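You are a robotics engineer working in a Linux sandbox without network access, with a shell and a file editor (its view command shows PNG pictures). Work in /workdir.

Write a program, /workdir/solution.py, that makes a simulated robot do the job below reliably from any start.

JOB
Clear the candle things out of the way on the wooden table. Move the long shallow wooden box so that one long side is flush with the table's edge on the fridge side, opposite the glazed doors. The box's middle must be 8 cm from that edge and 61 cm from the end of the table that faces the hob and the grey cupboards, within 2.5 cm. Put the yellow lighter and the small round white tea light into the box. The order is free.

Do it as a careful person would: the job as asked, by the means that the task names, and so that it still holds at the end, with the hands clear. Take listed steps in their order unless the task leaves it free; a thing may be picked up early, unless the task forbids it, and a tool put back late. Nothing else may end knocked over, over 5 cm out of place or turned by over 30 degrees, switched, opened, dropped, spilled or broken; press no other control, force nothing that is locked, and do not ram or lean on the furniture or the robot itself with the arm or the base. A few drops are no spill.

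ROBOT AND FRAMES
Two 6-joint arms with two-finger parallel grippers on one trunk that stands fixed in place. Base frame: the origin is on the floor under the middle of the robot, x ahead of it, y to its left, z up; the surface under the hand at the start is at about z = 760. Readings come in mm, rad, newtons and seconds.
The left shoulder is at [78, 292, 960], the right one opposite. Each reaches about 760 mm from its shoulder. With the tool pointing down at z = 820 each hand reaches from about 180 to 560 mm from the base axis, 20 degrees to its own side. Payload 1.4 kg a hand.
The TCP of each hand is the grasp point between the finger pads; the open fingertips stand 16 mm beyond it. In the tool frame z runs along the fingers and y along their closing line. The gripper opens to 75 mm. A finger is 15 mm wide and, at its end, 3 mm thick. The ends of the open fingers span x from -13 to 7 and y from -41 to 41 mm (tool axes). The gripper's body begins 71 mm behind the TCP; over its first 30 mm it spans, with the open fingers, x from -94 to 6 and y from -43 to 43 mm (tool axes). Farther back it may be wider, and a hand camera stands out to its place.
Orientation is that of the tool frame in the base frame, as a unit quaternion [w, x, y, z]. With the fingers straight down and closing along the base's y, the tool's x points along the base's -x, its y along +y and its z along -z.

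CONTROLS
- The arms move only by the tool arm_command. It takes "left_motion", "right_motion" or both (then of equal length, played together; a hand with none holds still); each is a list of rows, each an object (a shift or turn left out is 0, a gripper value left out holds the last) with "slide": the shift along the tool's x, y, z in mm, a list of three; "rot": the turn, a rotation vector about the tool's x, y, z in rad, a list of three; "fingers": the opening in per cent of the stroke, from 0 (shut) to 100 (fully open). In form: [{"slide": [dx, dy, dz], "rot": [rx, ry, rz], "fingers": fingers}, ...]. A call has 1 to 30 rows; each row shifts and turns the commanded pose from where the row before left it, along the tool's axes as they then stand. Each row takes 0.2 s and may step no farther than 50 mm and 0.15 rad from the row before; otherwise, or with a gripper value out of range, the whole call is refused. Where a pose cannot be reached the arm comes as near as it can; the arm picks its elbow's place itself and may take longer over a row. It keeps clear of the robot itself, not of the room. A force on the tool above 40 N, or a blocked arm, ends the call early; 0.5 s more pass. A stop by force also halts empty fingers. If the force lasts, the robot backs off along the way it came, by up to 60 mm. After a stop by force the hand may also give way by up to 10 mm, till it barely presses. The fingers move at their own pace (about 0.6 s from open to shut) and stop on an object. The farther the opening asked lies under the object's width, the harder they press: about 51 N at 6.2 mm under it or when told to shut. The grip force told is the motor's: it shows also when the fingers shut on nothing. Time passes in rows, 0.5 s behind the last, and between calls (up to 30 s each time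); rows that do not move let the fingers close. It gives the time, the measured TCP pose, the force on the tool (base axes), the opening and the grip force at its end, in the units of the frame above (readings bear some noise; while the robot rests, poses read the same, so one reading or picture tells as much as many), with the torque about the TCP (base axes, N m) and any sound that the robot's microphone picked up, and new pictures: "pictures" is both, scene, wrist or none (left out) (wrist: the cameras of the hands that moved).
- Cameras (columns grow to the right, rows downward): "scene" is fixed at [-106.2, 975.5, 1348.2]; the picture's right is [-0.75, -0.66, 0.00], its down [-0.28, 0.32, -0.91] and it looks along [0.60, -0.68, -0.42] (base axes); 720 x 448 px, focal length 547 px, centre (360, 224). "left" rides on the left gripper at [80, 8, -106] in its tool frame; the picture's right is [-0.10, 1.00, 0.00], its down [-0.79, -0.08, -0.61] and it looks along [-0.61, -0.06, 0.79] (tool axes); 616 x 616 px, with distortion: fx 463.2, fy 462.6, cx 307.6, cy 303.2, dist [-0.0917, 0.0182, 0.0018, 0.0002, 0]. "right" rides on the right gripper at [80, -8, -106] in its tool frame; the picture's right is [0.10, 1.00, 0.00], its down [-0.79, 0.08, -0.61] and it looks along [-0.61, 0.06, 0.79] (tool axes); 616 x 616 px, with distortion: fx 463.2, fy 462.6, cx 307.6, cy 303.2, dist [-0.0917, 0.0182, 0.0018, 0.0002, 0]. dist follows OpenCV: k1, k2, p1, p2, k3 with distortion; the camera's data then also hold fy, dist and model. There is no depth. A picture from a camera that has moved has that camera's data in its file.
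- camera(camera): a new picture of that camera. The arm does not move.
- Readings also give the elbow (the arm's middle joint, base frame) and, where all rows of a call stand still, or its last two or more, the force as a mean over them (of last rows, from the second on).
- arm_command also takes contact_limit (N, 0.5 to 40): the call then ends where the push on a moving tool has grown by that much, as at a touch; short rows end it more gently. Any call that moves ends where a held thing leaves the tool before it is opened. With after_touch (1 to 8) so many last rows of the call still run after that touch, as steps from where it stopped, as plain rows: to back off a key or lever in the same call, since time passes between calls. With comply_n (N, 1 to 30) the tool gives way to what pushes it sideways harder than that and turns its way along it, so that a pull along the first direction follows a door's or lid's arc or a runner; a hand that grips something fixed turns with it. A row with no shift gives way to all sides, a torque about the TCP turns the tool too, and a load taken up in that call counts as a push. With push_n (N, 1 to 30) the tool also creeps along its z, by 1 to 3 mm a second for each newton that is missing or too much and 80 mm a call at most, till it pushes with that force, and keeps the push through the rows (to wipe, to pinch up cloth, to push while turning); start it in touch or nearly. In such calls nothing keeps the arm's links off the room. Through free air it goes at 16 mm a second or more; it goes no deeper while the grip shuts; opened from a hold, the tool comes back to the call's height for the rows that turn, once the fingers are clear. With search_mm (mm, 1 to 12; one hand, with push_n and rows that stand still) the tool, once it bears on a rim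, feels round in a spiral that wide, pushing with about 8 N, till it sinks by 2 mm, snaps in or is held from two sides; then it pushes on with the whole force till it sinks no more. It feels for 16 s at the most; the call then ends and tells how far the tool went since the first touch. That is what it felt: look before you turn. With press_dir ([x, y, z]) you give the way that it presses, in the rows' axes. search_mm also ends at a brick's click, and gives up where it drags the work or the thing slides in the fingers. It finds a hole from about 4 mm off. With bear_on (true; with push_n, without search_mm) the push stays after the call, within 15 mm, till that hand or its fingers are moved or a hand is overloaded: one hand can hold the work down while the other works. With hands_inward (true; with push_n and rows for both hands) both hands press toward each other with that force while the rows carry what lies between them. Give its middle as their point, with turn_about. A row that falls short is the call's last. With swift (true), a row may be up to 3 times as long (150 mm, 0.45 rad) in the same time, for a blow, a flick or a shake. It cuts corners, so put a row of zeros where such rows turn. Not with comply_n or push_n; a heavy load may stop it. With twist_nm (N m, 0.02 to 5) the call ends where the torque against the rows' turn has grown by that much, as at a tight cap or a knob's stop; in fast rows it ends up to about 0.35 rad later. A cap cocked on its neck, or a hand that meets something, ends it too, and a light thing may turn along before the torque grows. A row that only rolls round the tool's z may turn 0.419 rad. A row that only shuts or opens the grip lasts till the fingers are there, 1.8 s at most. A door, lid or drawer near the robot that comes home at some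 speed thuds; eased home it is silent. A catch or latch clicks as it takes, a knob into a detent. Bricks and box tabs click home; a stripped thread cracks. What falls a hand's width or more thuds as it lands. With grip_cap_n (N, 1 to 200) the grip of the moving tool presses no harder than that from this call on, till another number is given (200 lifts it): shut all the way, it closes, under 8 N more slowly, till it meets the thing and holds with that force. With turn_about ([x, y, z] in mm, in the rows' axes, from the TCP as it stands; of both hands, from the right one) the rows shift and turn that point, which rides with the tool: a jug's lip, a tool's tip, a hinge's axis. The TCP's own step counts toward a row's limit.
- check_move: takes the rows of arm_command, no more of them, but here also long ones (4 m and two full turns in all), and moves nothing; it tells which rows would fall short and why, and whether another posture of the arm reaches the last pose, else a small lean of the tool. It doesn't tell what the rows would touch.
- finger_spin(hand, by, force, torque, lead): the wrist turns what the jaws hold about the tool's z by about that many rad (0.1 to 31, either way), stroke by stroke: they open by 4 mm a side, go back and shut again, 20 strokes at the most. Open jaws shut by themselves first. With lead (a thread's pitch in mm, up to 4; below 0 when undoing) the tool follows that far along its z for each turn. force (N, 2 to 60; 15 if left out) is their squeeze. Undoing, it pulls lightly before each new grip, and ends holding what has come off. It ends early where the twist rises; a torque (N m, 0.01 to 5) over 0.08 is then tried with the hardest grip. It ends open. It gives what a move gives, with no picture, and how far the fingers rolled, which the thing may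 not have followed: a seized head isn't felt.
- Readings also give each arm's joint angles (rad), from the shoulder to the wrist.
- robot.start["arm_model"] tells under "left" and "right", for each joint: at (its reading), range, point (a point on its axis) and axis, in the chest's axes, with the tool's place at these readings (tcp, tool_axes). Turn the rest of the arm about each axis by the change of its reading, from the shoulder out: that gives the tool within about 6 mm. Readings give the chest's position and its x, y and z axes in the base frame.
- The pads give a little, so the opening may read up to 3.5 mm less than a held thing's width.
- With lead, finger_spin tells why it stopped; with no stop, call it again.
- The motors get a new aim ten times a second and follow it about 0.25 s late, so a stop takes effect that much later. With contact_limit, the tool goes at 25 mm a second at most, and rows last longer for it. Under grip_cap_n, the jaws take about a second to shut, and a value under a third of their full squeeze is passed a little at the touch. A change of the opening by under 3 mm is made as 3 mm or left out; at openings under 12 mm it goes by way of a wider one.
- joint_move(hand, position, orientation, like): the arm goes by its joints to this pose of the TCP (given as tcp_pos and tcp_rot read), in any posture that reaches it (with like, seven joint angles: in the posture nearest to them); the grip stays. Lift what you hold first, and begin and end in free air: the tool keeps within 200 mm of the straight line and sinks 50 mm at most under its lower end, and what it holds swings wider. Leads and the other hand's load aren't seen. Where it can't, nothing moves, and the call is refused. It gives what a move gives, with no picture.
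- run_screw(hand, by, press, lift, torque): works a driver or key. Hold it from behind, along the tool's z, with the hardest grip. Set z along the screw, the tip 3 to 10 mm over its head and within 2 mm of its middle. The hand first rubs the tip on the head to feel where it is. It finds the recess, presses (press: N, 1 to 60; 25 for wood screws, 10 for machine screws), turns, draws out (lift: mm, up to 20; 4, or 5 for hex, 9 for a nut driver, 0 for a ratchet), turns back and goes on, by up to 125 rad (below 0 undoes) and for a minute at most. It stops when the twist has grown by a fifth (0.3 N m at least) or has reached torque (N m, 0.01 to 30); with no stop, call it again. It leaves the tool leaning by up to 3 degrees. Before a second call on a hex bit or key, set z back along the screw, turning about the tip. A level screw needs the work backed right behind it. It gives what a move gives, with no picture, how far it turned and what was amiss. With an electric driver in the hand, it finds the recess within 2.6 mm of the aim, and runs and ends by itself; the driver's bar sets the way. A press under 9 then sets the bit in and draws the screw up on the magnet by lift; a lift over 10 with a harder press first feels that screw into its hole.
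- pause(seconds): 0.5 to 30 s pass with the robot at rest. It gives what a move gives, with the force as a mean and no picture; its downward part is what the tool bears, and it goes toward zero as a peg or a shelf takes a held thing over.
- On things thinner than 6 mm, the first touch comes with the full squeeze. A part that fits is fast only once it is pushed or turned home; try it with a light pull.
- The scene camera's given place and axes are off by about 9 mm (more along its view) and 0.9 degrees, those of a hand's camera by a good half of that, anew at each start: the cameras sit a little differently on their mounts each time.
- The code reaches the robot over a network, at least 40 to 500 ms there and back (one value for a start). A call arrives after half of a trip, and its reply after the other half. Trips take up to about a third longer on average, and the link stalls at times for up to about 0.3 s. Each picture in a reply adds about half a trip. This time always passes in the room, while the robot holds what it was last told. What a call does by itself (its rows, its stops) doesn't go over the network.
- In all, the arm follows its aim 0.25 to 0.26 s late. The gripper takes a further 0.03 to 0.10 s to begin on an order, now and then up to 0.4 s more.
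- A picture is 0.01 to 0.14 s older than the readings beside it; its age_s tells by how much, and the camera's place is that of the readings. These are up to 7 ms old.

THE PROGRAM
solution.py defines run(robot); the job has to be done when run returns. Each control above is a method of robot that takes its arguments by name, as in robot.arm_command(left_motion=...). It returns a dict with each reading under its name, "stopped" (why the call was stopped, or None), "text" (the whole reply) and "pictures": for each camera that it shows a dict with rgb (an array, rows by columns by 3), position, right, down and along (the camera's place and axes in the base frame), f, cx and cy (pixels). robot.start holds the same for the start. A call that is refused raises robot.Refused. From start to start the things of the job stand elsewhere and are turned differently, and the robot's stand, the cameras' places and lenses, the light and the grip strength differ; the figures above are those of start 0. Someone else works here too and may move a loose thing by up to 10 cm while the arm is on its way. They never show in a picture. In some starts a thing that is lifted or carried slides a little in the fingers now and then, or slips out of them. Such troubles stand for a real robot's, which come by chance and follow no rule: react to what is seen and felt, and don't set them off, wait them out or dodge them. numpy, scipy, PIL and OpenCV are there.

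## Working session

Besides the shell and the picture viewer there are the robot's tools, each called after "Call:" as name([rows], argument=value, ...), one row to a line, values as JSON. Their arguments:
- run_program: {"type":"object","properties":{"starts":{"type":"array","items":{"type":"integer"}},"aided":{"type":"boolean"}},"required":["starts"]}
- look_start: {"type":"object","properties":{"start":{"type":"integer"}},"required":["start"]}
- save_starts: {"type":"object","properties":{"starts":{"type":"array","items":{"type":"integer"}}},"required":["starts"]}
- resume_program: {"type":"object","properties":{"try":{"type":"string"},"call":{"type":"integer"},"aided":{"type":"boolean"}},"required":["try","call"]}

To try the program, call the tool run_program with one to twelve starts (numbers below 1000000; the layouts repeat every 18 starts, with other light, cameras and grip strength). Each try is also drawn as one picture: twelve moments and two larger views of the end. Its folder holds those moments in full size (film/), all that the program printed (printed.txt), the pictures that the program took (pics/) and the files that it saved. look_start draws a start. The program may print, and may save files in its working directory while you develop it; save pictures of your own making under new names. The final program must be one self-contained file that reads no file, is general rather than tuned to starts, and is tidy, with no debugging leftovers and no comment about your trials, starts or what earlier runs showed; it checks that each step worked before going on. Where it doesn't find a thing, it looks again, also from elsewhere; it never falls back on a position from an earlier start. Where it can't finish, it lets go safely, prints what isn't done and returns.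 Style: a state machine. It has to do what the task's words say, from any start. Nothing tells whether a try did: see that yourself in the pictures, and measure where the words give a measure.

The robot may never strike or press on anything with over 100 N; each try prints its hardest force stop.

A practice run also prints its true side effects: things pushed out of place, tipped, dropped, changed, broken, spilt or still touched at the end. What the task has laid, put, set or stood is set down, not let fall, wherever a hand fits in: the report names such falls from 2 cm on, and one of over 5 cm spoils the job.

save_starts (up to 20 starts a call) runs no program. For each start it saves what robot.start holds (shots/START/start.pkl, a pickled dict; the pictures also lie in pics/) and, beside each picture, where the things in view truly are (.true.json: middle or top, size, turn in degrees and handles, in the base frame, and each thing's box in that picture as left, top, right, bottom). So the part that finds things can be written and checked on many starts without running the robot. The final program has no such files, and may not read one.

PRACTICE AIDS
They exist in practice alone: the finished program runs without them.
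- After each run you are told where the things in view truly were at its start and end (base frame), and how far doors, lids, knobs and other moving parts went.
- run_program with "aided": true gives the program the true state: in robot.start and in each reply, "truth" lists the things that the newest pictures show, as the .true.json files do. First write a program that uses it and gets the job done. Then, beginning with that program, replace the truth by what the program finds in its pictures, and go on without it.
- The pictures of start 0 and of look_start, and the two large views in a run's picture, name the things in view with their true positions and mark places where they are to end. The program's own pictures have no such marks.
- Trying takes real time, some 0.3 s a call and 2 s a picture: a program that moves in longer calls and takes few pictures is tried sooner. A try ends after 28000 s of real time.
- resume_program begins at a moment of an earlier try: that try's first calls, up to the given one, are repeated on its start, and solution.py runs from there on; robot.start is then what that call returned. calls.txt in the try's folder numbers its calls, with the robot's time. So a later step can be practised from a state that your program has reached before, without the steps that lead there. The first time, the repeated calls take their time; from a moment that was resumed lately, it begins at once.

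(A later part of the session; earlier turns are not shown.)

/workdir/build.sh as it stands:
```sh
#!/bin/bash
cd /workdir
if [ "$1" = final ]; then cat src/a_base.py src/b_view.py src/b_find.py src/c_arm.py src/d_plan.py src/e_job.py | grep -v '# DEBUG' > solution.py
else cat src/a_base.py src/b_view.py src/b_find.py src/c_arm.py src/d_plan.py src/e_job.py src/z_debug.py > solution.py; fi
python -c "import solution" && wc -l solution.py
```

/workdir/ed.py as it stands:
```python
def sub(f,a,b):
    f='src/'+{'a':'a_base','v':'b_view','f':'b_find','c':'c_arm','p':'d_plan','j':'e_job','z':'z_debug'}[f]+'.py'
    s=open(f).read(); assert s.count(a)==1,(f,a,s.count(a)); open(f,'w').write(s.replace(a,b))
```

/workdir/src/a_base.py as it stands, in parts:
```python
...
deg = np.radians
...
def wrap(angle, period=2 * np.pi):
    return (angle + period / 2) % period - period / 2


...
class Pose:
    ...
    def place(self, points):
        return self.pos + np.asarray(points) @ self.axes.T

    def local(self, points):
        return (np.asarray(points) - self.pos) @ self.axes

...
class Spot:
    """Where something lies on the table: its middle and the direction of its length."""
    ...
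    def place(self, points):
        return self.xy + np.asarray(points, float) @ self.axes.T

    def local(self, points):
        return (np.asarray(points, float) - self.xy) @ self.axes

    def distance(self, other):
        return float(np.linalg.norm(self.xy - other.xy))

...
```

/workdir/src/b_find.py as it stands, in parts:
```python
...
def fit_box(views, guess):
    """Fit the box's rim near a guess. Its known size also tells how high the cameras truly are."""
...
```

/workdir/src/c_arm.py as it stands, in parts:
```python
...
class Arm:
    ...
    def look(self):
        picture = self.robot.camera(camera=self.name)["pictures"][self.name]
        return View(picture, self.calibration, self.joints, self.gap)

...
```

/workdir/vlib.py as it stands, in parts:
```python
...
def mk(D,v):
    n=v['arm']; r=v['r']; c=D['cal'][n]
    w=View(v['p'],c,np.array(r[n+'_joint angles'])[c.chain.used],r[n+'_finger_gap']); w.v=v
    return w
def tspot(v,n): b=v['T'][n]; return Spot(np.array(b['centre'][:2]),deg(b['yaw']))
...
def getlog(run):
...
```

View /workdir/x.png

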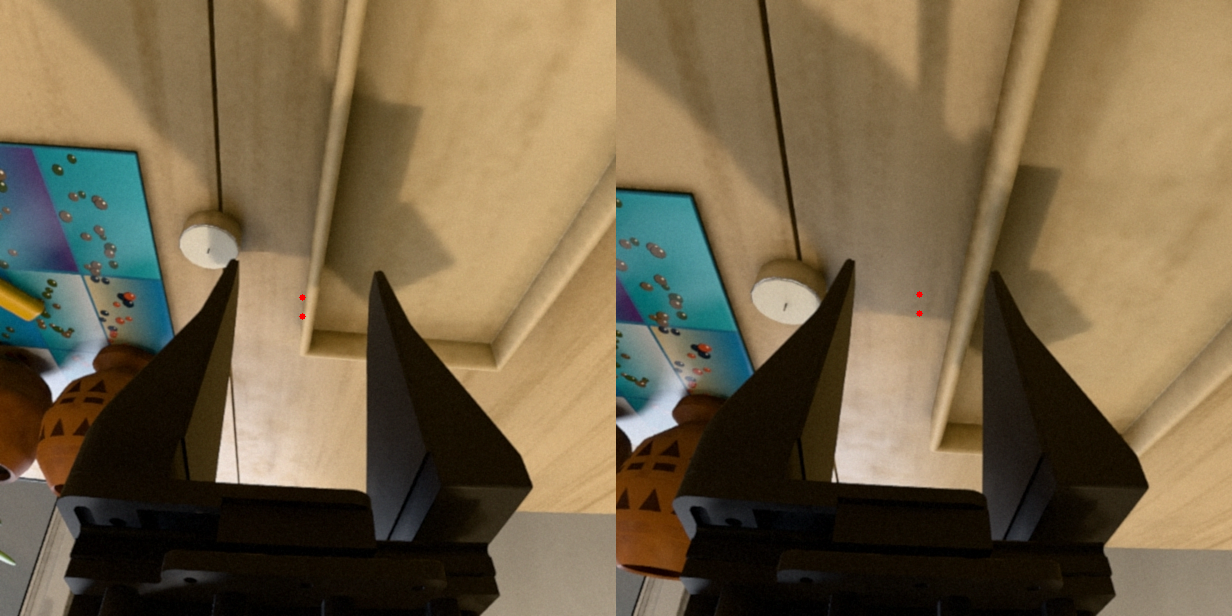

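```bash
cd /workdir && cat vlib.py | head -60; cat t_gb2.py; python - <<'E'
from vlib import *
D=getlog('018_start39')
b=Spot(np.array([441.2,120.5]),deg(-0.3))
for v in D['V']:
    if v['k'] in (22,26):
        w=mk(D,v); f=fit_box([w],b); print(v['k'],f.spot.xy,np.degrees(f.spot.yaw),f.seen,f.matched,f.agrees); b=f.spot
E
```

```text
from lib import *; from mont import mont
import glob,time,sys,os
for _f in('a_base','b_view','b_find'):
    if os.path.exists(f'src/{_f}.py'): exec(open(f'src/{_f}.py').read())
np.set_printoptions(precision=1,suppress=True,linewidth=200)
FILES=sorted(glob.glob('data/0*.pkl'))
def getrun(f,cache=True):
    D=pickle.load(open(f,'rb')); s=D['start']
    chest=Pose(np.array(s["chest position"],float),np.array(s["chest axes"],float).T)
    D['cal']={n:Calibration(Chain(s['arm_model'][n],chest)) for n in('left','right')}
    cf=f[:-4]+'.cal'
    if cache and os.path.exists(cf):
        C=pickle.load(open(cf,'rb'))
        for n,c in D['cal'].items():
            off,c.camera_shift,c.camera_turn,c.wood=C[n]
            c.chain=c.nominal.with_offsets(off,c.nominal.solve(Pose.downward([330.0,c.nominal.points[0][1],900.0],0.0,0.0),c.nominal.rest))
    return D
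def mk(D,v):
    n=v['arm']; r=v['r']; c=D['cal'][n]
    w=View(v['p'],c,np.array(r[n+'_joint angles'])[c.chain.used],r[n+'_finger_gap']); w.v=v
    return w
def tspot(v,n): b=v['T'][n]; return Spot(np.array(b['centre'][:2]),deg(b['yaw']))
def survey(D,n): return [v for v in D['V'] if v['arm']==n and v['tag']=='survey' and v['k']<=16]
def over(w,z,x0,x1,y0,y1,res,ch=None,gain=110):
    xy=np.stack(np.meshgrid(np.arange(x1,x0,-res),np.arange(y1,y0,-res),indexing='ij'),-1)
    t,ok=w.sample(xy,z)
    if ch is not None: t=np.repeat((t@np.array(ch,np.float32))[...,None],3,-1)
    im=np.uint8(np.clip(170+gain*t[...,::-1],0,255)); im[~ok]=(60,0,60); return np.ascontiguousarray(im)
def getlog(run):
    L=load(run); T={}; V=[]; s=L[0]
    for k,r in enumerate(L):
        for t in r.get('truth',[]): T[t['name']]=t
        for n,p in r.get('pictures',{}).items():
            if n!='scene': V.append(dict(k=k,tag=r['tag'],arm=n,p=p,r=r,T=dict(T),seen=[t['name'] for t in r.get('truth',[])]))
    chest=Pose(np.array(s["chest position"],float),np.array(s["chest axes"],float).T)
    D=dict(start=s,V=V,L=L,cal={n:Calibration(Chain(s['arm_model'][n],chest)) for n in('left','right')})
    if 'drop-leaf table' in T: D['ty']=T['drop-leaf table']['top'][1]
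    C=pickle.load(open(f'runs/{run}/cal.pkl','rb'))
    for n,c in D['cal'].items():
        off,c.camera_shift,c.camera_turn,c.wood=C[n]
        c.chain=c.nominal.with_offsets(off,c.nominal.solve(Pose.downward([330.0,c.nominal.points[0][1],900.0],0.0,0.0),c.nominal.rest))
    return D
from vlib import *
D=getlog(sys.argv[1]); ks=list(map(int,sys.argv[2:])); ims=[]
for v in D['V']:
    if v['k'] in ks:
        w=mk(D,v); t=tspot(v,'seed box'); f=fit_box([w],t); im=np.ascontiguousarray(v['p']['rgb'][...,::-1]).copy()
        for i,(facing,dist,along) in enumerate(RIM_PIECES):
            wall=Spot(f.spot.xy,f.spot.yaw+facing); p=w.project(at_height(wall.place([[dist,along-32],[dist,along+32]]),790))
            if f.seen[i]: cv2.line(im,tuple(np.int32(p[0])),tuple(np.int32(p[1])),(0,200,0) if f.matched[i] else (0,0,255),1)
        ims.append(im)
        x,y=t.xy; ims.append(cv2.resize(over(w,790,x-200,x+200,y-200,y+200,1.0,[0,-1.3,2.0]),(616,616)))
mont(ims,'x.png',2)
22 [442.4 129. ] -0.474172120292781 [0 1 1 0 1 1 0 0 1 0 0 0] [0 1 1 0 1 1 0 0 1 0 0 0] True
26 [442.4 129.1] 5.1407751905547965 [0 1 1 1 1 0 0 0 0 0 0 0] [0 1 1 1 1 0 0 0 0 0 0 0] True
```

```bash
cd /workdir && cat > t_yaw.py <<'E'
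from vlib import *
for run in sorted(glob.glob('runs/01[4568]_*')):
    run=run[5:]
    try: D=getlog(run)
    except Exception as e: continue
    out=[]
    for v in D['V']:
        if v['tag']=='grasp_box' and 'seed box' in v['T']:
            t=tspot(v,'seed box'); f=fit_box([mk(D,v)],t)
            out.append(f"{np.degrees(wrap(f.spot.yaw-t.yaw,np.pi)):.1f}/{f.matched.sum()}")
    print(run,' '.join(out))
E
python t_yaw.py
```

```text
014_start18 0.2/6 0.3/3 -0.7/3 -1.6/2 0.3/6 1.2/5
014_start19 0.2/6 0.4/3
014_start20 0.1/6 0.4/3 0.7/5 0.7/4
014_start21 -0.4/5 -1.8/3 -0.5/5 -2.0/3 -0.5/5 -2.1/3 -0.4/5 -2.2/3 -0.4/5 -2.0/3 -0.4/5 -2.1/3 -0.5/5 -2.2/3 -0.4/5 -2.0/3
015_start21 -0.4/5 -1.8/4 0.4/7 0.9/5 0.3/6 0.9/5
015_start22 0.0/6 -6.1/2
015_start23 0.5/6 0.3/2 0.4/6 0.7/4
015_start24 -0.6/6 -1.5/3
015_start25 -0.2/6 0.1/4 -1.3/5 -0.8/2
015_start26 0.2/6 -5.4/3
015_start27 -0.3/3 -0.7/3
015_start28 0.2/6 0.6/4 0.3/6 0.8/5
016_start25 -0.2/6 -0.2/4 -1.8/5 -6.1/2 -1.3/5 0.1/4
016_start28 0.1/7 0.4/5
016_start29 0.2/6 0.5/3
016_start30 -0.7/5 -0.8/3
016_start31 0.2/6 0.4/4
016_start32 -0.5/5 -0.6/3
016_start33 -0.0/6 0.2/2
016_start34 -0.9/4 -1.0/3
016_start35 -0.0/7 -0.0/5
018_start35 0.0/7 0.2/5 0.1/6 0.5/5
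018_start36 0.2/6 0.4/4 0.4/6 0.7/3
018_start37 -0.0/6 0.5/4
018_start38 0.3/6 0.4/4
018_start39 -0.5/5 -0.4/4 0.2/6 -0.9/2
018_start40 -0.0/6 -2.6/3
```

```bash
cd /workdir && python - <<'E'
from ed import sub
sub('f','''def fit_box(views, guess):
    """Fit the box's rim near a guess. Its known size also tells how high the cameras truly are."""
    spread = np.array([12.0, 12.0, deg(4), 6.0])
''','''def fit_box(views, guess, yaw_spread=deg(4)):
    """Fit the box's rim near a guess. Its known size also tells how high the cameras truly are."""
    spread = np.array([12.0, 12.0, yaw_spread, 6.0])
''')
E
cat > t_yaw.py <<'E'
from vlib import *
for run in sorted(glob.glob('runs/01[4568]_*')):
    run=run[5:]
    try: D=getlog(run)
    except Exception as e: continue
    V=[v for v in D['V'] if v['tag']=='grasp_box' and 'seed box' in v['T']]
    for a,b in zip(V,V[1:]):
        if b['k']-a['k']>5: continue
        t=tspot(a,'seed box'); wa,wb=mk(D,a),mk(D,b); f=fit_box([wa],t); s=''
        g=f.spot.local(wb.tool.pos[:2])
        for sp in (4,0.3):
            h=fit_box([wb],f.spot,deg(sp)); d=f.spot.local(h.spot.place(g))-g
            s+=f" | {np.degrees(h.spot.yaw-f.spot.yaw):5.1f} d {d[0]:5.1f} {d[1]:5.1f} {h.matched.sum()}/{h.seen.sum()} {'' if h.agrees else 'NO'}"
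        print(run,b['k'],f"moved {t.distance(tspot(b,'seed box')):.0f}",s)
E
python t_yaw.py
```

```text
014_start18 22 moved 0  |   0.1 d  -0.1  -0.1 3/3  |   0.0 d  -0.0  -0.1 3/3 
014_start18 49 moved 0  |  -0.9 d  -1.2  -1.5 2/2  |  -0.0 d  -0.0  -1.9 2/2 
014_start18 91 moved 0  |   0.7 d   0.9   0.6 3/3  |   0.1 d   0.1   0.7 4/4 
014_start19 24 moved 0  |   0.2 d  -0.2  -1.2 3/3  |   0.0 d  -0.0  -1.1 3/3 
014_start20 23 moved 0  |   0.3 d  -0.4  -0.8 3/3  |   0.0 d  -0.0  -0.6 3/3 
014_start20 67 moved 0  |  -0.0 d   0.0  -0.7 4/4  |  -0.0 d   0.0  -0.7 4/4 
014_start21 25 moved 0  |   0.1 d   0.1  -0.9 1/3 NO |  -0.0 d   1.5  -0.3 3/3 
014_start21 40 moved 0  |  -0.7 d  -2.9   0.3 3/3  |  -0.0 d  -0.3   0.5 3/3 
014_start21 55 moved 0  |  -0.8 d  -2.2   0.0 3/3  |  -0.0 d   0.6   0.2 3/3 
014_start21 67 moved 0  |  -0.9 d  -3.2   0.4 3/3  |  -0.0 d   0.1   0.7 3/3 
014_start21 79 moved 0  |  -0.8 d  -3.2   0.8 3/3  |  -0.0 d  -0.1   1.1 3/3 
014_start21 92 moved 0  |  -0.7 d  -3.6   0.3 3/3  |  -0.0 d  -0.0   0.4 3/3 
014_start21 107 moved 0  |  -0.8 d  -1.8  -0.0 3/3  |  -0.0 d   1.4   0.3 3/3 
014_start21 119 moved 0  |  -0.8 d  -2.9   0.3 3/3  |  -0.0 d   0.2   0.6 3/3 
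015_start21 22 moved 58  |   2.8 d   4.7 -12.6 3/4  |  -0.1 d  -0.1   6.6 4/5 
015_start21 36 moved 0  |   0.5 d  -0.7   2.0 5/5  |   0.1 d  -0.1   2.3 5/5 
015_start21 90 moved 0  |   0.6 d  -0.8  -0.5 4/4  |   0.1 d  -0.1  -0.1 4/4 
015_start22 22 moved 0  |   0.3 d  -0.5  -1.2 3/3  |   0.0 d  -0.0  -1.1 3/3 
015_start23 25 moved 79  |   1.0 d  -1.1  -5.1 2/3 NO |   0.0 d  -0.0  -4.4 1/2 NO
015_start23 40 moved 0  |   0.3 d  -0.4  -0.6 4/4  |   0.0 d  -0.1  -0.5 4/4 
015_start24 24 moved 0  |  -0.7 d  -2.9   0.0 3/3  |  -0.0 d  -0.0   0.4 3/3 
015_start25 23 moved 0  |   0.2 d  -0.2  -1.5 3/3  |   0.0 d  -0.0  -1.4 3/3 
015_start25 74 moved 0  |   0.1 d  -0.1  -1.1 2/2  |   0.0 d  -0.1   0.0 3/3 
015_start26 22 moved 0  |   0.3 d  -0.4  -0.7 4/4  |   0.0 d  -0.1  -0.5 4/4 
015_start27 23 moved 0  |  -0.3 d   1.9  -1.2 3/3  |  -0.0 d   2.1  -1.4 3/3 
015_start28 23 moved 0  |   0.4 d  -0.5  -1.4 4/4  |   0.1 d  -0.1  -1.2 4/4 
015_start28 73 moved 0  |   0.5 d  -0.6  -1.1 4/4  |   0.1 d  -0.1  -0.9 4/4 
016_start25 25 moved 0  |  -0.1 d   0.1  -3.2 3/3  |  -0.0 d   0.0  -3.3 3/3 
016_start25 69 moved 66  |   0.2 d  -0.1  14.1 3/3  |  -0.0 d   0.0  14.0 2/3 NO
016_start25 102 moved 0  |  -0.5 d   0.6  -1.7 2/2  |   0.0 d  -0.0  -1.1 3/3 
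016_start28 25 moved 0  |   0.3 d  -0.4  -1.3 5/5  |   0.1 d  -0.1  -1.1 5/5 
016_start29 23 moved 0  |   0.3 d  -0.4  -0.4 3/3  |   0.0 d  -0.0  -0.2 3/3 
016_start30 23 moved 0  |  -0.1 d  -0.2   0.3 3/3  |  -0.0 d  -0.0   0.2 3/3 
016_start31 23 moved 0  |   0.3 d  -0.3  -0.4 4/4  |   0.0 d  -0.0  -0.2 4/4 
016_start32 23 moved 0  |  -0.1 d  -0.2  -0.6 3/3  |  -0.0 d  -0.0  -0.7 3/3 
016_start33 23 moved 0  |   0.1 d  -0.2  -1.1 4/4  |   0.0 d  -0.0  -1.1 4/4 
016_start34 24 moved 0  |  -0.1 d  -0.2  -1.1 3/3  |  -0.0 d  -0.0  -1.2 3/3 
016_start35 25 moved 0  |   0.0 d  -0.0  -1.0 5/5  |   0.0 d  -0.0  -1.0 5/5 
018_start35 27 moved 0  |   0.1 d  -0.2  -1.2 5/5  |   0.0 d  -0.0  -1.1 5/5 
018_start35 78 moved 0  |   0.3 d  -0.4  -1.5 3/3  |   0.0 d  -0.1  -1.4 3/3 
018_start36 24 moved 0  |   0.1 d  -0.1   0.7 3/3  |   0.0 d  -0.0   0.7 3/3 
018_start36 76 moved 0  |   0.3 d  -0.4  -0.2 3/3  |   0.0 d  -0.1  -0.1 3/3 
018_start37 27 moved 0  |   0.5 d  -0.6  -0.7 4/4  |   0.1 d  -0.1  -0.4 4/4 
018_start38 25 moved 0  |   0.2 d  -0.2  -0.9 4/4  |   0.0 d  -0.0  -0.8 4/4 
018_start39 26 moved 60  |   6.0 d   8.2  -1.9 4/4  |   0.0 d   0.0   5.5 1/2 NO
018_start39 47 moved 0  |   0.6 d  -3.0   2.1 4/4  |   0.1 d  -2.7   2.4 4/4 
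018_start40 27 moved 0  |   0.1 d  -0.1  -0.3 4/4  |   0.0 d  -0.0  -0.3 4/4 
```

```bash
cd /workdir && python - <<'E'
from ed import sub
sub('j','''        for back, leeway in ((60.0, 25.0), (30.0, 12.0)):
            fit = fit_box([arm.look()], box)
''','''        for back, leeway, yaw_spread in ((60.0, 25.0, deg(2.0)), (30.0, 6.0, deg(0.3))):
            fit = fit_box([arm.look()], box, yaw_spread)
''')
E
./build.sh
```

```text
1314 solution.py
```

Call:
run_program(starts=[39,41,42,43,44,45,46,47,48,49,50,51], aided=true)

```text
start 39: the program ran to its end; ended at 241 s after 177 calls; force stops 0; side effects: none; picture: runs/019_start39/film.png
truly, at the start (base frame, mm): seed box middle [433.0, 127.0, 775.0], turned 0.0 degrees; drop-leaf table top [650.0, 280.0, 760.0], turned 0.0 degrees; lighter middle [564.0, -185.0, 769.0], turned 42.0 degrees; tea light middle [502.0, -17.0, 767.0], turned -174.0 degrees; glass table mat middle [600.0, -173.0, 762.0], turned 0.0 degrees; carved coconut bowl middle [662.0, -102.0, 823.0], turned 0.0 degrees; jade plant middle [690.0, -225.0, 854.0], turned 0.0 degrees
truly, at the end (base frame, mm): seed box middle [325.0, 2.0, 775.0], turned 90.0 degrees; drop-leaf table top [650.0, 280.0, 760.0], turned 0.0 degrees; lighter middle [341.0, 29.0, 772.0], turned 92.0 degrees; tea light middle [334.0, -66.0, 774.0], turned -165.0 degrees; glass table mat middle [600.0, -173.0, 762.0], turned 0.0 degrees
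truly, parts that move: table leaf turns from 0 (shut) to 90 (open) degrees: -0 at the start, -0 to -0 on the way, -0 at the end
Done: the box is in its place with both things in it
{'box': 2, 'tea light': 1, 'lighter': 1} goal [336.9  -4.6] box [336.6  -5.2]

start 41: the program ran to its end; ended at 253 s after 186 calls; force stops 0; side effects: none; picture: runs/019_start41/film.png
truly, at the start (base frame, mm): seed box middle [485.0, 237.0, 775.0], turned 0.0 degrees; drop-leaf table top [650.0, 280.0, 760.0], turned 0.0 degrees; lighter middle [564.0, -185.0, 769.0], turned 42.0 degrees; tea light middle [558.0, 47.0, 767.0], turned 77.0 degrees; glass table mat middle [600.0, -173.0, 762.0], turned 0.0 degrees; carved coconut bowl middle [662.0, -102.0, 823.0], turned 0.0 degrees
truly, at the end (base frame, mm): seed box middle [329.0, 13.0, 775.0], turned -90.0 degrees; drop-leaf table top [650.0, 280.0, 760.0], turned 0.0 degrees; lighter middle [328.0, -65.0, 772.0], turned 63.0 degrees; tea light middle [336.0, 63.0, 774.0], turned 83.0 degrees; glass table mat middle [600.0, -173.0, 762.0], turned 0.0 degrees
truly, parts that move: table leaf turns from 0 (shut) to 90 (open) degrees: -0 at the start, -0 to -0 on the way, -0 at the end
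PICK: the tea light is no longer where it was
Done: the box is in its place with both things in it
{'box': 1, 'tea light': 2, 'troubles': 1, 'lighter': 1} goal [331.2   3.4] box [330.3   9.6]

start 42: the program ran to its end; ended at 182 s after 144 calls; force stops 0; side effects: none; picture: runs/019_start42/film.png
truly, at the start (base frame, mm): seed box middle [364.0, 188.0, 775.0], turned 0.0 degrees; drop-leaf table top [650.0, 280.0, 760.0], turned 0.0 degrees; lighter middle [564.0, -185.0, 769.0], turned 42.0 degrees; tea light middle [506.0, -15.0, 767.0], turned -78.0 degrees; glass table mat middle [600.0, -173.0, 762.0], turned 0.0 degrees; carved coconut bowl middle [662.0, -102.0, 823.0], turned 0.0 degrees
truly, at the end (base frame, mm): seed box middle [331.0, 9.0, 775.0], turned -90.0 degrees; drop-leaf table top [650.0, 280.0, 760.0], turned 0.0 degrees; lighter middle [339.0, 43.0, 772.0], turned 92.0 degrees; tea light middle [332.0, -57.0, 774.0], turned -69.0 degrees; glass table mat middle [600.0, -173.0, 762.0], turned 0.0 degrees
truly, parts that move: table leaf turns from 0 (shut) to 90 (open) degrees: -0 at the start, -0 to -0 on the way, -0 at the end
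Done: the box is in its place with both things in it
{'box': 1, 'tea light': 1, 'lighter': 1} goal [331.5   0.8] box [334.8   3.4]

start 43: the program ran to its end; ended at 326 s after 199 calls; force stops 0; side effects: none; picture: runs/019_start43/film.png
truly, at the start (base frame, mm): seed box middle [476.0, 323.0, 775.0], turned 0.0 degrees; drop-leaf table top [650.0, 330.0, 760.0], turned 0.0 degrees; lighter middle [564.0, -135.0, 769.0], turned 42.0 degrees; tea light middle [594.0, 97.0, 767.0], turned -117.0 degrees; glass table mat middle [600.0, -123.0, 762.0], turned 0.0 degrees; carved coconut bowl middle [662.0, -52.0, 823.0], turned 0.0 degrees
truly, at the end (base frame, mm): seed box middle [332.0, 57.0, 775.0], turned -90.0 degrees; drop-leaf table top [650.0, 330.0, 760.0], turned 0.0 degrees; lighter middle [327.0, -19.0, 772.0], turned 47.0 degrees; tea light middle [339.0, 107.0, 774.0], turned -132.0 degrees; glass table mat middle [600.0, -123.0, 762.0], turned 0.0 degrees
truly, parts that move: table leaf turns from 0 (shut) to 90 (open) degrees: -0 at the start, -0 to -0 on the way, -0 at the end
Done: the box is in its place with both things in it
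{'box': 2, 'tea light': 1, 'lighter': 1} goal [333.9  52.1] box [336.8  51.7]

start 44: the program ran to its end; ended at 187 s after 166 calls; force stops 0; side effects: none; picture: runs/019_start44/film.png
truly, at the start (base frame, mm): seed box middle [443.0, 184.0, 775.0], turned 0.0 degrees; drop-leaf table top [650.0, 330.0, 760.0], turned 0.0 degrees; lighter middle [564.0, -135.0, 769.0], turned 42.0 degrees; tea light middle [505.0, 27.0, 767.0], turned -15.0 degrees; glass table mat middle [600.0, -123.0, 762.0], turned 0.0 degrees; carved coconut bowl middle [662.0, -52.0, 823.0], turned 0.0 degrees
truly, at the end (base frame, mm): seed box middle [332.0, 56.0, 775.0], turned -90.0 degrees; drop-leaf table top [650.0, 330.0, 760.0], turned 0.0 degrees; lighter middle [326.0, -14.0, 772.0], turned 47.0 degrees; tea light middle [331.0, 109.0, 774.0], turned -19.0 degrees; glass table mat middle [600.0, -123.0, 762.0], turned 0.0 degrees
truly, parts that move: table leaf turns from 0 (shut) to 90 (open) degrees: -0 at the start, -0 to -0 on the way, -0 at the end
Done: the box is in its place with both things in it
{'box': 1, 'tea light': 1, 'lighter': 1} goal [331.   54.4] box [332.6  53.7]

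start 45: the program ran to its end; ended at 252 s after 168 calls; force stops 0; side effects: none; picture: runs/019_start45/film.png
truly, at the start (base frame, mm): seed box middle [377.0, 175.0, 775.0], turned 0.0 degrees; drop-leaf table top [650.0, 330.0, 760.0], turned 0.0 degrees; lighter middle [564.0, -135.0, 769.0], turned 42.0 degrees; tea light middle [608.0, 70.0, 767.0], turned -165.0 degrees; glass table mat middle [600.0, -123.0, 762.0], turned 0.0 degrees; carved coconut bowl middle [662.0, -52.0, 823.0], turned 0.0 degrees
truly, at the end (base frame, mm): seed box middle [330.0, 65.0, 775.0], turned -90.0 degrees; drop-leaf table top [650.0, 330.0, 760.0], turned 0.0 degrees; lighter middle [326.0, -12.0, 772.0], turned 68.0 degrees; tea light middle [328.0, 120.0, 774.0], turned -176.0 degrees; glass table mat middle [600.0, -123.0, 762.0], turned 0.0 degrees
truly, parts that move: table leaf turns from 0 (shut) to 90 (open) degrees: -0 at the start, -0 to -0 on the way, -0 at the end
Done: the box is in its place with both things in it
{'box': 1, 'tea light': 1, 'lighter': 1} goal [330.1  56.1] box [329.6  62.2]

start 46: the program ran to its end; ended at 165 s after 144 calls; force stops 0; side effects: none; picture: runs/019_start46/film.png
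truly, at the start (base frame, mm): seed box middle [507.0, 326.0, 775.0], turned 0.0 degrees; drop-leaf table top [650.0, 380.0, 760.0], turned 0.0 degrees; lighter middle [564.0, -85.0, 769.0], turned 42.0 degrees; tea light middle [534.0, 86.0, 767.0], turned 143.0 degrees; glass table mat middle [600.0, -73.0, 762.0], turned 0.0 degrees; carved coconut bowl middle [662.0, -2.0, 823.0], turned 0.0 degrees; jade plant middle [690.0, -125.0, 854.0], turned 0.0 degrees
truly, at the end (base frame, mm): seed box middle [331.0, 100.0, 775.0], turned -90.0 degrees; drop-leaf table top [650.0, 380.0, 760.0], turned 0.0 degrees; lighter middle [322.0, 23.0, 772.0], turned 51.0 degrees; tea light middle [336.0, 155.0, 774.0], turned 139.0 degrees; glass table mat middle [600.0, -73.0, 762.0], turned 0.0 degrees
truly, parts that move: table leaf turns from 0 (shut) to 90 (open) degrees: -0 at the start, -0 to -0 on the way, -0 at the end
Done: the box is in its place with both things in it
{'box': 1, 'tea light': 1, 'lighter': 1} goal [333.8  98.7] box [337.5  97.7]

start 47: the program ran to its end; ended at 186 s after 165 calls; force stops 0; side effects: none; picture: runs/019_start47/film.png
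truly, at the start (base frame, mm): seed box middle [479.0, 143.0, 775.0], turned 0.0 degrees; drop-leaf table top [650.0, 330.0, 760.0], turned 0.0 degrees; lighter middle [564.0, -135.0, 769.0], turned 42.0 degrees; tea light middle [577.0, 30.0, 767.0], turned 104.0 degrees; glass table mat middle [600.0, -123.0, 762.0], turned 0.0 degrees; carved coconut bowl middle [662.0, -52.0, 823.0], turned 0.0 degrees
truly, at the end (base frame, mm): seed box middle [337.0, 65.0, 775.0], turned -90.0 degrees; drop-leaf table top [650.0, 330.0, 760.0], turned 0.0 degrees; lighter middle [331.0, -5.0, 772.0], turned 48.0 degrees; tea light middle [342.0, 114.0, 774.0], turned 98.0 degrees; glass table mat middle [600.0, -123.0, 762.0], turned 0.0 degrees
truly, parts that move: table leaf turns from 0 (shut) to 90 (open) degrees: -0 at the start, -0 to -0 on the way, -0 at the end
Done: the box is in its place with both things in it
{'box': 1, 'tea light': 1, 'lighter': 1} goal [330.8  54.7] box [338.3  60. ]

start 48: the program ran to its end; ended at 183 s after 155 calls; force stops 0; side effects: none; picture: runs/019_start48/film.png
truly, at the start (base frame, mm): seed box middle [404.0, 297.0, 775.0], turned 0.0 degrees; drop-leaf table top [650.0, 380.0, 760.0], turned 0.0 degrees; lighter middle [564.0, -85.0, 769.0], turned 42.0 degrees; tea light middle [545.0, 84.0, 767.0], turned -116.0 degrees; glass table mat middle [600.0, -73.0, 762.0], turned 0.0 degrees; carved coconut bowl middle [662.0, -2.0, 823.0], turned 0.0 degrees; jade plant middle [690.0, -125.0, 854.0], turned 0.0 degrees
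truly, at the end (base frame, mm): seed box middle [328.0, 104.0, 775.0], turned 90.0 degrees; drop-leaf table top [650.0, 380.0, 760.0], turned 0.0 degrees; lighter middle [314.0, 30.0, 772.0], turned 53.0 degrees; tea light middle [328.0, 158.0, 774.0], turned -120.0 degrees; glass table mat middle [600.0, -73.0, 762.0], turned 0.0 degrees
truly, parts that move: table leaf turns from 0 (shut) to 90 (open) degrees: -0 at the start, -0 to -0 on the way, -0 at the end
GRASP_BOX: the box is no longer where it was
Done: the box is in its place with both things in it
{'box': 2, 'troubles': 1, 'tea light': 1, 'lighter': 1} goal [329.2 102.2] box [327.3 102.8]

start 49: the program ran to its end; ended at 236 s after 161 calls; force stops 0; side effects: none; picture: runs/019_start49/film.png
truly, at the start (base frame, mm): seed box middle [407.0, 212.0, 775.0], turned 0.0 degrees; drop-leaf table top [650.0, 330.0, 760.0], turned 0.0 degrees; lighter middle [564.0, -135.0, 769.0], turned 42.0 degrees; tea light middle [629.0, 66.0, 767.0], turned 125.0 degrees; glass table mat middle [600.0, -123.0, 762.0], turned 0.0 degrees; carved coconut bowl middle [662.0, -52.0, 823.0], turned 0.0 degrees
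truly, at the end (base frame, mm): seed box middle [331.0, 61.0, 775.0], turned -90.0 degrees; drop-leaf table top [650.0, 330.0, 760.0], turned 0.0 degrees; lighter middle [319.0, -14.0, 772.0], turned 48.0 degrees; tea light middle [333.0, 113.0, 774.0], turned 113.0 degrees; glass table mat middle [600.0, -123.0, 762.0], turned 0.0 degrees
truly, parts that move: table leaf turns from 0 (shut) to 90 (open) degrees: -0 at the start, -0 to -0 on the way, -0 at the end
Done: the box is in its place with both things in it
{'box': 1, 'tea light': 1, 'lighter': 1} goal [329.2  56.3] box [329.2  57.1]

start 50: the program ran to its end; ended at 233 s after 171 calls; force stops 0; side effects: none; picture: runs/019_start50/film.png
truly, at the start (base frame, mm): seed box middle [391.0, 260.0, 775.0], turned 0.0 degrees; drop-leaf table top [650.0, 380.0, 760.0], turned 0.0 degrees; lighter middle [564.0, -85.0, 769.0], turned 42.0 degrees; tea light middle [615.0, 154.0, 767.0], turned -177.0 degrees; glass table mat middle [600.0, -73.0, 762.0], turned 0.0 degrees; carved coconut bowl middle [662.0, -2.0, 823.0], turned 0.0 degrees; jade plant middle [690.0, -125.0, 854.0], turned 0.0 degrees
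truly, at the end (base frame, mm): seed box middle [325.0, 98.0, 775.0], turned 91.0 degrees; drop-leaf table top [650.0, 380.0, 760.0], turned 0.0 degrees; lighter middle [324.0, 28.0, 772.0], turned 52.0 degrees; tea light middle [331.0, 152.0, 774.0], turned 169.0 degrees; glass table mat middle [600.0, -73.0, 762.0], turned 0.0 degrees
truly, parts that move: table leaf turns from 0 (shut) to 90 (open) degrees: -0 at the start, -0 to -0 on the way, -0 at the end
Done: the box is in its place with both things in it
{'box': 2, 'tea light': 1, 'lighter': 1} goal [334.2  99.5] box [333.1  96.8]

start 51: the program ran to its end; ended at 235 s after 199 calls; force stops 0; side effects: none; picture: runs/019_start51/film.png
truly, at the start (base frame, mm): seed box middle [523.0, 121.0, 775.0], turned 0.0 degrees; drop-leaf table top [650.0, 280.0, 760.0], turned 0.0 degrees; lighter middle [564.0, -185.0, 769.0], turned 42.0 degrees; tea light middle [490.0, -22.0, 767.0], turned -29.0 degrees; glass table mat middle [600.0, -173.0, 762.0], turned 0.0 degrees; carved coconut bowl middle [662.0, -102.0, 823.0], turned 0.0 degrees
truly, at the end (base frame, mm): seed box middle [334.0, 16.0, 775.0], turned -90.0 degrees; drop-leaf table top [650.0, 280.0, 760.0], turned 0.0 degrees; lighter middle [330.0, 51.0, 772.0], turned 93.0 degrees; tea light middle [323.0, -49.0, 774.0], turned -19.0 degrees; glass table mat middle [600.0, -173.0, 762.0], turned 0.0 degrees
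truly, parts that move: table leaf turns from 0 (shut) to 90 (open) degrees: -0 at the start, -0 to -0 on the way, -0 at the end
GRASP_BOX: the box is no longer where it was
Done: the box is in its place with both things in it
{'box': 2, 'troubles': 1, 'tea light': 1, 'lighter': 1} goal [328.5   9.5] box [331.1  10.8]
```

```bash
cd /workdir && python - <<'E'
from ed import sub
sub('a','EDGE_ROUNDING = 5.0','EDGE_ROUNDING = 7.0')
E
./build.sh; cp solution.py sol_020.py; grep -hE '^!! +(down|[0-9]+ [a-z_]+ joint)' runs/019_*/trace.txt | grep -v 'survey joint' | cut -c1-110 | awk '{printf "%s;", $0} END{print ""}' | sed 's/!! *//g' | fold -w 200
```

```text
1314 solution.py
down 2.6 -3.5 0.3;down 2.0 -5.3 0.6;down 2.2 -8.5 0.1;down 2.0 -2.7 0.9;down 0.8 -5.0 1.3;down 0.4 -2.6 0.7;down -0.2 -0.6 0.5;down 2.5 -5.4 1.3;down 1.4 -0.2 0.2;down 0.8 -5.8 1.9;down 2.8 -2.9 1.3;d
own 1.8 -10.3 1.1;down 1.5 -2.8 2.2;down 1.9 -6.9 0.5;down 1.4 -0.5 0.3;down 0.8 -6.1 0.4;down 0.1 0.2 0.7;down 2.3 -9.1 1.6;down 2.7 -5.9 0.0;down 2.1 -3.7 0.2;down 1.7 -5.6 -0.5;72 slide_box joint_m
ove left [ 268.7  375.4 1051.9] -> [267.4, 375.2, 1051.0];down 0.6 -1.1 0.6;down 0.3 -4.5 0.7;down 3.7 -7.0 -0.0;down 3.5 -2.1 -0.7;down 1.0 -3.1 0.7;down -2.1 2.7 -1.0;down -0.1 -1.8 0.6;down 0.4 -1.
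6 -0.1;down 2.2 -10.9 4.5;down 2.1 -2.0 2.5;
```

Call:
run_program(starts=[1052,2053,3054,4055,5056,6057,7058,8059,9060,10061,11062,12063], aided=true)

```text
start 1052: the program ran to its end; ended at 180 s after 156 calls; force stops 0; side effects: none; picture: runs/020_start1052/film.png
truly, at the start (base frame, mm): seed box middle [443.0, 184.0, 775.0], turned 0.0 degrees; drop-leaf table top [650.0, 330.0, 760.0], turned 0.0 degrees; lighter middle [564.0, -135.0, 769.0], turned 42.0 degrees; tea light middle [505.0, 27.0, 767.0], turned -15.0 degrees; glass table mat middle [600.0, -123.0, 762.0], turned 0.0 degrees; carved coconut bowl middle [662.0, -52.0, 823.0], turned 0.0 degrees
truly, at the end (base frame, mm): seed box middle [333.0, 54.0, 775.0], turned -90.0 degrees; drop-leaf table top [650.0, 330.0, 760.0], turned 0.0 degrees; lighter middle [328.0, -17.0, 772.0], turned 47.0 degrees; tea light middle [339.0, 106.0, 774.0], turned -19.0 degrees; glass table mat middle [600.0, -123.0, 762.0], turned 0.0 degrees
truly, parts that move: table leaf turns from 0 (shut) to 90 (open) degrees: -0 at the start, -0 to -0 on the way, -0 at the end
Done: the box is in its place with both things in it
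{'box': 1, 'tea light': 1, 'lighter': 1} goal [334.1  51. ] box [336.8  52.4]

start 2053: the program ran to its end; ended at 236 s after 198 calls; force stops 0; side effects: none; picture: runs/020_start2053/film.png
truly, at the start (base frame, mm): seed box middle [438.0, 183.0, 775.0], turned 0.0 degrees; drop-leaf table top [650.0, 330.0, 760.0], turned 0.0 degrees; lighter middle [564.0, -135.0, 769.0], turned 42.0 degrees; tea light middle [566.0, 49.0, 767.0], turned 177.0 degrees; glass table mat middle [600.0, -123.0, 762.0], turned 0.0 degrees
truly, at the end (base frame, mm): seed box middle [331.0, 49.0, 775.0], turned -90.0 degrees; drop-leaf table top [650.0, 330.0, 760.0], turned 0.0 degrees; lighter middle [319.0, -22.0, 772.0], turned 48.0 degrees; tea light middle [327.0, 103.0, 774.0], turned 170.0 degrees; glass table mat middle [600.0, -123.0, 762.0], turned 0.0 degrees
truly, parts that move: table leaf turns from 0 (shut) to 90 (open) degrees: -0 at the start, -0 to -0 on the way, -0 at the end
Done: the box is in its place with both things in it
{'box': 2, 'tea light': 1, 'lighter': 1} goal [329.1  54.2] box [326.1  46.9]

start 3054: the program ran to its end; ended at 193 s after 147 calls; force stops 0; side effects: none; picture: runs/020_start3054/film.png
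truly, at the start (base frame, mm): seed box middle [404.0, 297.0, 775.0], turned 0.0 degrees; drop-leaf table top [650.0, 380.0, 760.0], turned 0.0 degrees; lighter middle [564.0, -85.0, 769.0], turned 42.0 degrees; tea light middle [545.0, 84.0, 767.0], turned -116.0 degrees; glass table mat middle [600.0, -73.0, 762.0], turned 0.0 degrees; carved coconut bowl middle [662.0, -2.0, 823.0], turned 0.0 degrees; jade plant middle [690.0, -125.0, 854.0], turned 0.0 degrees
truly, at the end (base frame, mm): seed box middle [331.0, 97.0, 775.0], turned -90.0 degrees; drop-leaf table top [650.0, 380.0, 760.0], turned 0.0 degrees; lighter middle [327.0, 19.0, 772.0], turned 71.0 degrees; tea light middle [330.0, 153.0, 774.0], turned -121.0 degrees; glass table mat middle [600.0, -73.0, 762.0], turned 0.0 degrees
truly, parts that move: table leaf turns from 0 (shut) to 90 (open) degrees: -0 at the start, -0 to -0 on the way, -0 at the end
Done: the box is in its place with both things in it
{'box': 1, 'tea light': 1, 'lighter': 1} goal [335.4  96.5] box [335.7  95.2]

start 4055: the program ran to its end; ended at 246 s after 150 calls; force stops 0; side effects: none; picture: runs/020_start4055/film.png
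truly, at the start (base frame, mm): seed box middle [485.0, 237.0, 775.0], turned 0.0 degrees; drop-leaf table top [650.0, 280.0, 760.0], turned 0.0 degrees; lighter middle [564.0, -185.0, 769.0], turned 42.0 degrees; tea light middle [558.0, 47.0, 767.0], turned 77.0 degrees; glass table mat middle [600.0, -173.0, 762.0], turned 0.0 degrees; carved coconut bowl middle [662.0, -102.0, 823.0], turned 0.0 degrees; jade plant middle [690.0, -225.0, 854.0], turned 0.0 degrees
truly, at the end (base frame, mm): seed box middle [333.0, 13.0, 775.0], turned -90.0 degrees; drop-leaf table top [650.0, 280.0, 760.0], turned 0.0 degrees; lighter middle [329.0, -62.0, 772.0], turned 42.0 degrees; tea light middle [335.0, 72.0, 774.0], turned 64.0 degrees; glass table mat middle [600.0, -173.0, 762.0], turned 0.0 degrees
truly, parts that move: table leaf turns from 0 (shut) to 90 (open) degrees: -0 at the start, -0 to -0 on the way, -0 at the end
Done: the box is in its place with both things in it
{'box': 1, 'tea light': 1, 'lighter': 1} goal [337.6   1.9] box [340.6   7.8]

start 5056: the program ran to its end; ended at 186 s after 141 calls; force stops 0; side effects: none; picture: runs/020_start5056/film.png
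truly, at the start (base frame, mm): seed box middle [477.0, 289.0, 775.0], turned 0.0 degrees; drop-leaf table top [650.0, 380.0, 760.0], turned 0.0 degrees; lighter middle [564.0, -85.0, 769.0], turned 42.0 degrees; tea light middle [573.0, 112.0, 767.0], turned -115.0 degrees; glass table mat middle [600.0, -73.0, 762.0], turned 0.0 degrees; carved coconut bowl middle [662.0, -2.0, 823.0], turned 0.0 degrees; jade plant middle [690.0, -125.0, 854.0], turned 0.0 degrees
truly, at the end (base frame, mm): seed box middle [333.0, 104.0, 775.0], turned 90.0 degrees; drop-leaf table top [650.0, 380.0, 760.0], turned 0.0 degrees; lighter middle [332.0, 26.0, 772.0], turned 72.0 degrees; tea light middle [333.0, 159.0, 774.0], turned -124.0 degrees
truly, parts that move: table leaf turns from 0 (shut) to 90 (open) degrees: -0 at the start, -0 to -0 on the way, -0 at the end
Done: the box is in its place with both things in it
{'box': 1, 'tea light': 1, 'lighter': 1} goal [335.1 104.6] box [337.4  99.1]

start 6057: the program ran to its end; ended at 241 s after 156 calls; force stops 0; side effects: none; picture: runs/020_start6057/film.png
truly, at the start (base frame, mm): seed box middle [377.0, 175.0, 775.0], turned 0.0 degrees; drop-leaf table top [650.0, 330.0, 760.0], turned 0.0 degrees; lighter middle [564.0, -135.0, 769.0], turned 42.0 degrees; tea light middle [608.0, 70.0, 767.0], turned -165.0 degrees; glass table mat middle [600.0, -123.0, 762.0], turned 0.0 degrees; carved coconut bowl middle [662.0, -52.0, 823.0], turned 0.0 degrees
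truly, at the end (base frame, mm): seed box middle [331.0, 50.0, 775.0], turned 91.0 degrees; drop-leaf table top [650.0, 330.0, 760.0], turned 0.0 degrees; lighter middle [322.0, -26.0, 772.0], turned 46.0 degrees; tea light middle [332.0, 105.0, 774.0], turned 176.0 degrees; glass table mat middle [600.0, -123.0, 762.0], turned 0.0 degrees
truly, parts that move: table leaf turns from 0 (shut) to 90 (open) degrees: -0 at the start, -0 to -0 on the way, -0 at the end
PICK: the tea light is no longer where it was
Done: the box is in its place with both things in it
{'box': 1, 'tea light': 2, 'troubles': 1, 'lighter': 1} goal [334.5  48.6] box [335.2  46.4]

start 7058: the program ran to its end; ended at 180 s after 147 calls; force stops 0; side effects: none; picture: runs/020_start7058/film.png
truly, at the start (base frame, mm): seed box middle [377.0, 168.0, 775.0], turned 0.0 degrees; drop-leaf table top [650.0, 330.0, 760.0], turned 0.0 degrees; lighter middle [564.0, -135.0, 769.0], turned 42.0 degrees; tea light middle [585.0, 59.0, 767.0], turned -115.0 degrees; glass table mat middle [600.0, -123.0, 762.0], turned 0.0 degrees; carved coconut bowl middle [662.0, -52.0, 823.0], turned 0.0 degrees
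truly, at the end (base frame, mm): seed box middle [333.0, 55.0, 775.0], turned -90.0 degrees; drop-leaf table top [650.0, 330.0, 760.0], turned 0.0 degrees; lighter middle [321.0, -14.0, 772.0], turned 48.0 degrees; tea light middle [337.0, 105.0, 774.0], turned -126.0 degrees
truly, parts that move: table leaf turns from 0 (shut) to 90 (open) degrees: -0 at the start, -0 to -0 on the way, -0 at the end
Done: the box is in its place with both things in it
{'box': 1, 'tea light': 1, 'lighter': 1} goal [330.5  52.9] box [330.   52.5]

start 8059: the program ran to its end; ended at 207 s after 164 calls; force stops 0; side effects: none; picture: runs/020_start8059/film.png
truly, at the start (base frame, mm): seed box middle [407.0, 212.0, 775.0], turned 0.0 degrees; drop-leaf table top [650.0, 330.0, 760.0], turned 0.0 degrees; lighter middle [564.0, -135.0, 769.0], turned 42.0 degrees; tea light middle [629.0, 66.0, 767.0], turned 125.0 degrees; glass table mat middle [600.0, -123.0, 762.0], turned 0.0 degrees; carved coconut bowl middle [662.0, -52.0, 823.0], turned 0.0 degrees; jade plant middle [690.0, -175.0, 854.0], turned 0.0 degrees
truly, at the end (base frame, mm): seed box middle [334.0, 58.0, 775.0], turned -90.0 degrees; drop-leaf table top [650.0, 330.0, 760.0], turned 0.0 degrees; lighter middle [327.0, -17.0, 772.0], turned 48.0 degrees; tea light middle [339.0, 110.0, 774.0], turned 113.0 degrees; glass table mat middle [600.0, -123.0, 762.0], turned 0.0 degrees
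truly, parts that move: table leaf turns from 0 (shut) to 90 (open) degrees: -0 at the start, -0 to -0 on the way, -0 at the end
Done: the box is in its place with both things in it
{'box': 1, 'tea light': 1, 'lighter': 1} goal [332.9  53.2] box [335.5  54.7]

start 9060: the program ran to its end; ended at 194 s after 157 calls; force stops 0; side effects: none; picture: runs/020_start9060/film.png
truly, at the start (base frame, mm): seed box middle [364.0, 188.0, 775.0], turned 0.0 degrees; drop-leaf table top [650.0, 280.0, 760.0], turned 0.0 degrees; lighter middle [564.0, -185.0, 769.0], turned 42.0 degrees; tea light middle [506.0, -15.0, 767.0], turned -78.0 degrees; glass table mat middle [600.0, -173.0, 762.0], turned 0.0 degrees; carved coconut bowl middle [662.0, -102.0, 823.0], turned 0.0 degrees; jade plant middle [690.0, -225.0, 854.0], turned 0.0 degrees
truly, at the end (base frame, mm): seed box middle [333.0, 4.0, 775.0], turned -90.0 degrees; drop-leaf table top [650.0, 280.0, 760.0], turned 0.0 degrees; lighter middle [351.0, 36.0, 772.0], turned 70.0 degrees; tea light middle [330.0, -61.0, 774.0], turned -69.0 degrees; glass table mat middle [600.0, -173.0, 762.0], turned 0.0 degrees
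truly, parts that move: table leaf turns from 0 (shut) to 90 (open) degrees: -0 at the start, -0 to -0 on the way, -0 at the end
GRASP_BOX: the box is no longer where it was
Done: the box is in its place with both things in it
{'box': 2, 'troubles': 1, 'tea light': 1, 'lighter': 1} goal [332.7   1.2] box [333.4  -2.3]

start 10061: the program ran to its end; ended at 295 s after 184 calls; force stops 0; side effects: none; picture: runs/020_start10061/film.png
truly, at the start (base frame, mm): seed box middle [509.0, 266.0, 775.0], turned 0.0 degrees; drop-leaf table top [650.0, 380.0, 760.0], turned 0.0 degrees; lighter middle [564.0, -85.0, 769.0], turned 42.0 degrees; tea light middle [646.0, 93.0, 767.0], turned -179.0 degrees; glass table mat middle [600.0, -73.0, 762.0], turned 0.0 degrees; carved coconut bowl middle [662.0, -2.0, 823.0], turned 0.0 degrees; jade plant middle [690.0, -125.0, 854.0], turned 0.0 degrees
truly, at the end (base frame, mm): seed box middle [337.0, 105.0, 775.0], turned -89.0 degrees; drop-leaf table top [650.0, 380.0, 760.0], turned 0.0 degrees; lighter middle [330.0, 33.0, 772.0], turned 51.0 degrees; tea light middle [374.0, 150.0, 774.0], turned -164.0 degrees
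truly, parts that move: table leaf turns from 0 (shut) to 90 (open) degrees: -0 at the start, -0 to -0 on the way, -0 at the end
PICK: the lighter is no longer where it was
Done: the box is in its place with both things in it
{'box': 1, 'tea light': 1, 'lighter': 2, 'troubles': 1} goal [333.4 102. ] box [339.5 100.8]

start 11062: the program ran to its end; ended at 191 s after 163 calls; force stops 0; side effects: none; picture: runs/020_start11062/film.png
truly, at the start (base frame, mm): seed box middle [507.0, 326.0, 775.0], turned 0.0 degrees; drop-leaf table top [650.0, 380.0, 760.0], turned 0.0 degrees; lighter middle [564.0, -85.0, 769.0], turned 42.0 degrees; tea light middle [534.0, 86.0, 767.0], turned 143.0 degrees; glass table mat middle [600.0, -73.0, 762.0], turned 0.0 degrees; carved coconut bowl middle [662.0, -2.0, 823.0], turned 0.0 degrees
truly, at the end (base frame, mm): seed box middle [332.0, 109.0, 775.0], turned 90.0 degrees; drop-leaf table top [650.0, 380.0, 760.0], turned 0.0 degrees; lighter middle [322.0, 34.0, 772.0], turned 53.0 degrees; tea light middle [331.0, 164.0, 774.0], turned 140.0 degrees; glass table mat middle [600.0, -73.0, 762.0], turned 0.0 degrees
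truly, parts that move: table leaf turns from 0 (shut) to 90 (open) degrees: -0 at the start, -0 to -0 on the way, -0 at the end
GRASP_BOX: a finger has come down on the box's rim
Done: the box is in its place with both things in it
{'box': 2, 'troubles': 1, 'tea light': 1, 'lighter': 1} goal [332.4 103.2] box [333.1 106.9]

start 12063: the program ran to its end; ended at 197 s after 151 calls; force stops 0; side effects: none; picture: runs/020_start12063/film.png
truly, at the start (base frame, mm): seed box middle [433.0, 127.0, 775.0], turned 0.0 degrees; drop-leaf table top [650.0, 280.0, 760.0], turned 0.0 degrees; lighter middle [564.0, -185.0, 769.0], turned 42.0 degrees; tea light middle [502.0, -17.0, 767.0], turned -174.0 degrees; glass table mat middle [600.0, -173.0, 762.0], turned 0.0 degrees; carved coconut bowl middle [662.0, -102.0, 823.0], turned 0.0 degrees; jade plant middle [690.0, -225.0, 854.0], turned 0.0 degrees
truly, at the end (base frame, mm): seed box middle [332.0, 5.0, 775.0], turned 90.0 degrees; drop-leaf table top [650.0, 280.0, 760.0], turned 0.0 degrees; lighter middle [351.0, 39.0, 772.0], turned 70.0 degrees; tea light middle [327.0, -61.0, 774.0], turned -165.0 degrees; glass table mat middle [600.0, -173.0, 762.0], turned 0.0 degrees
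truly, parts that move: table leaf turns from 0 (shut) to 90 (open) degrees: -0 at the start, -0 to -0 on the way, -0 at the end
Done: the box is in its place with both things in it
{'box': 1, 'tea light': 1, 'lighter': 1} goal [330.9  -0.8] box [331.2   0.1]
```

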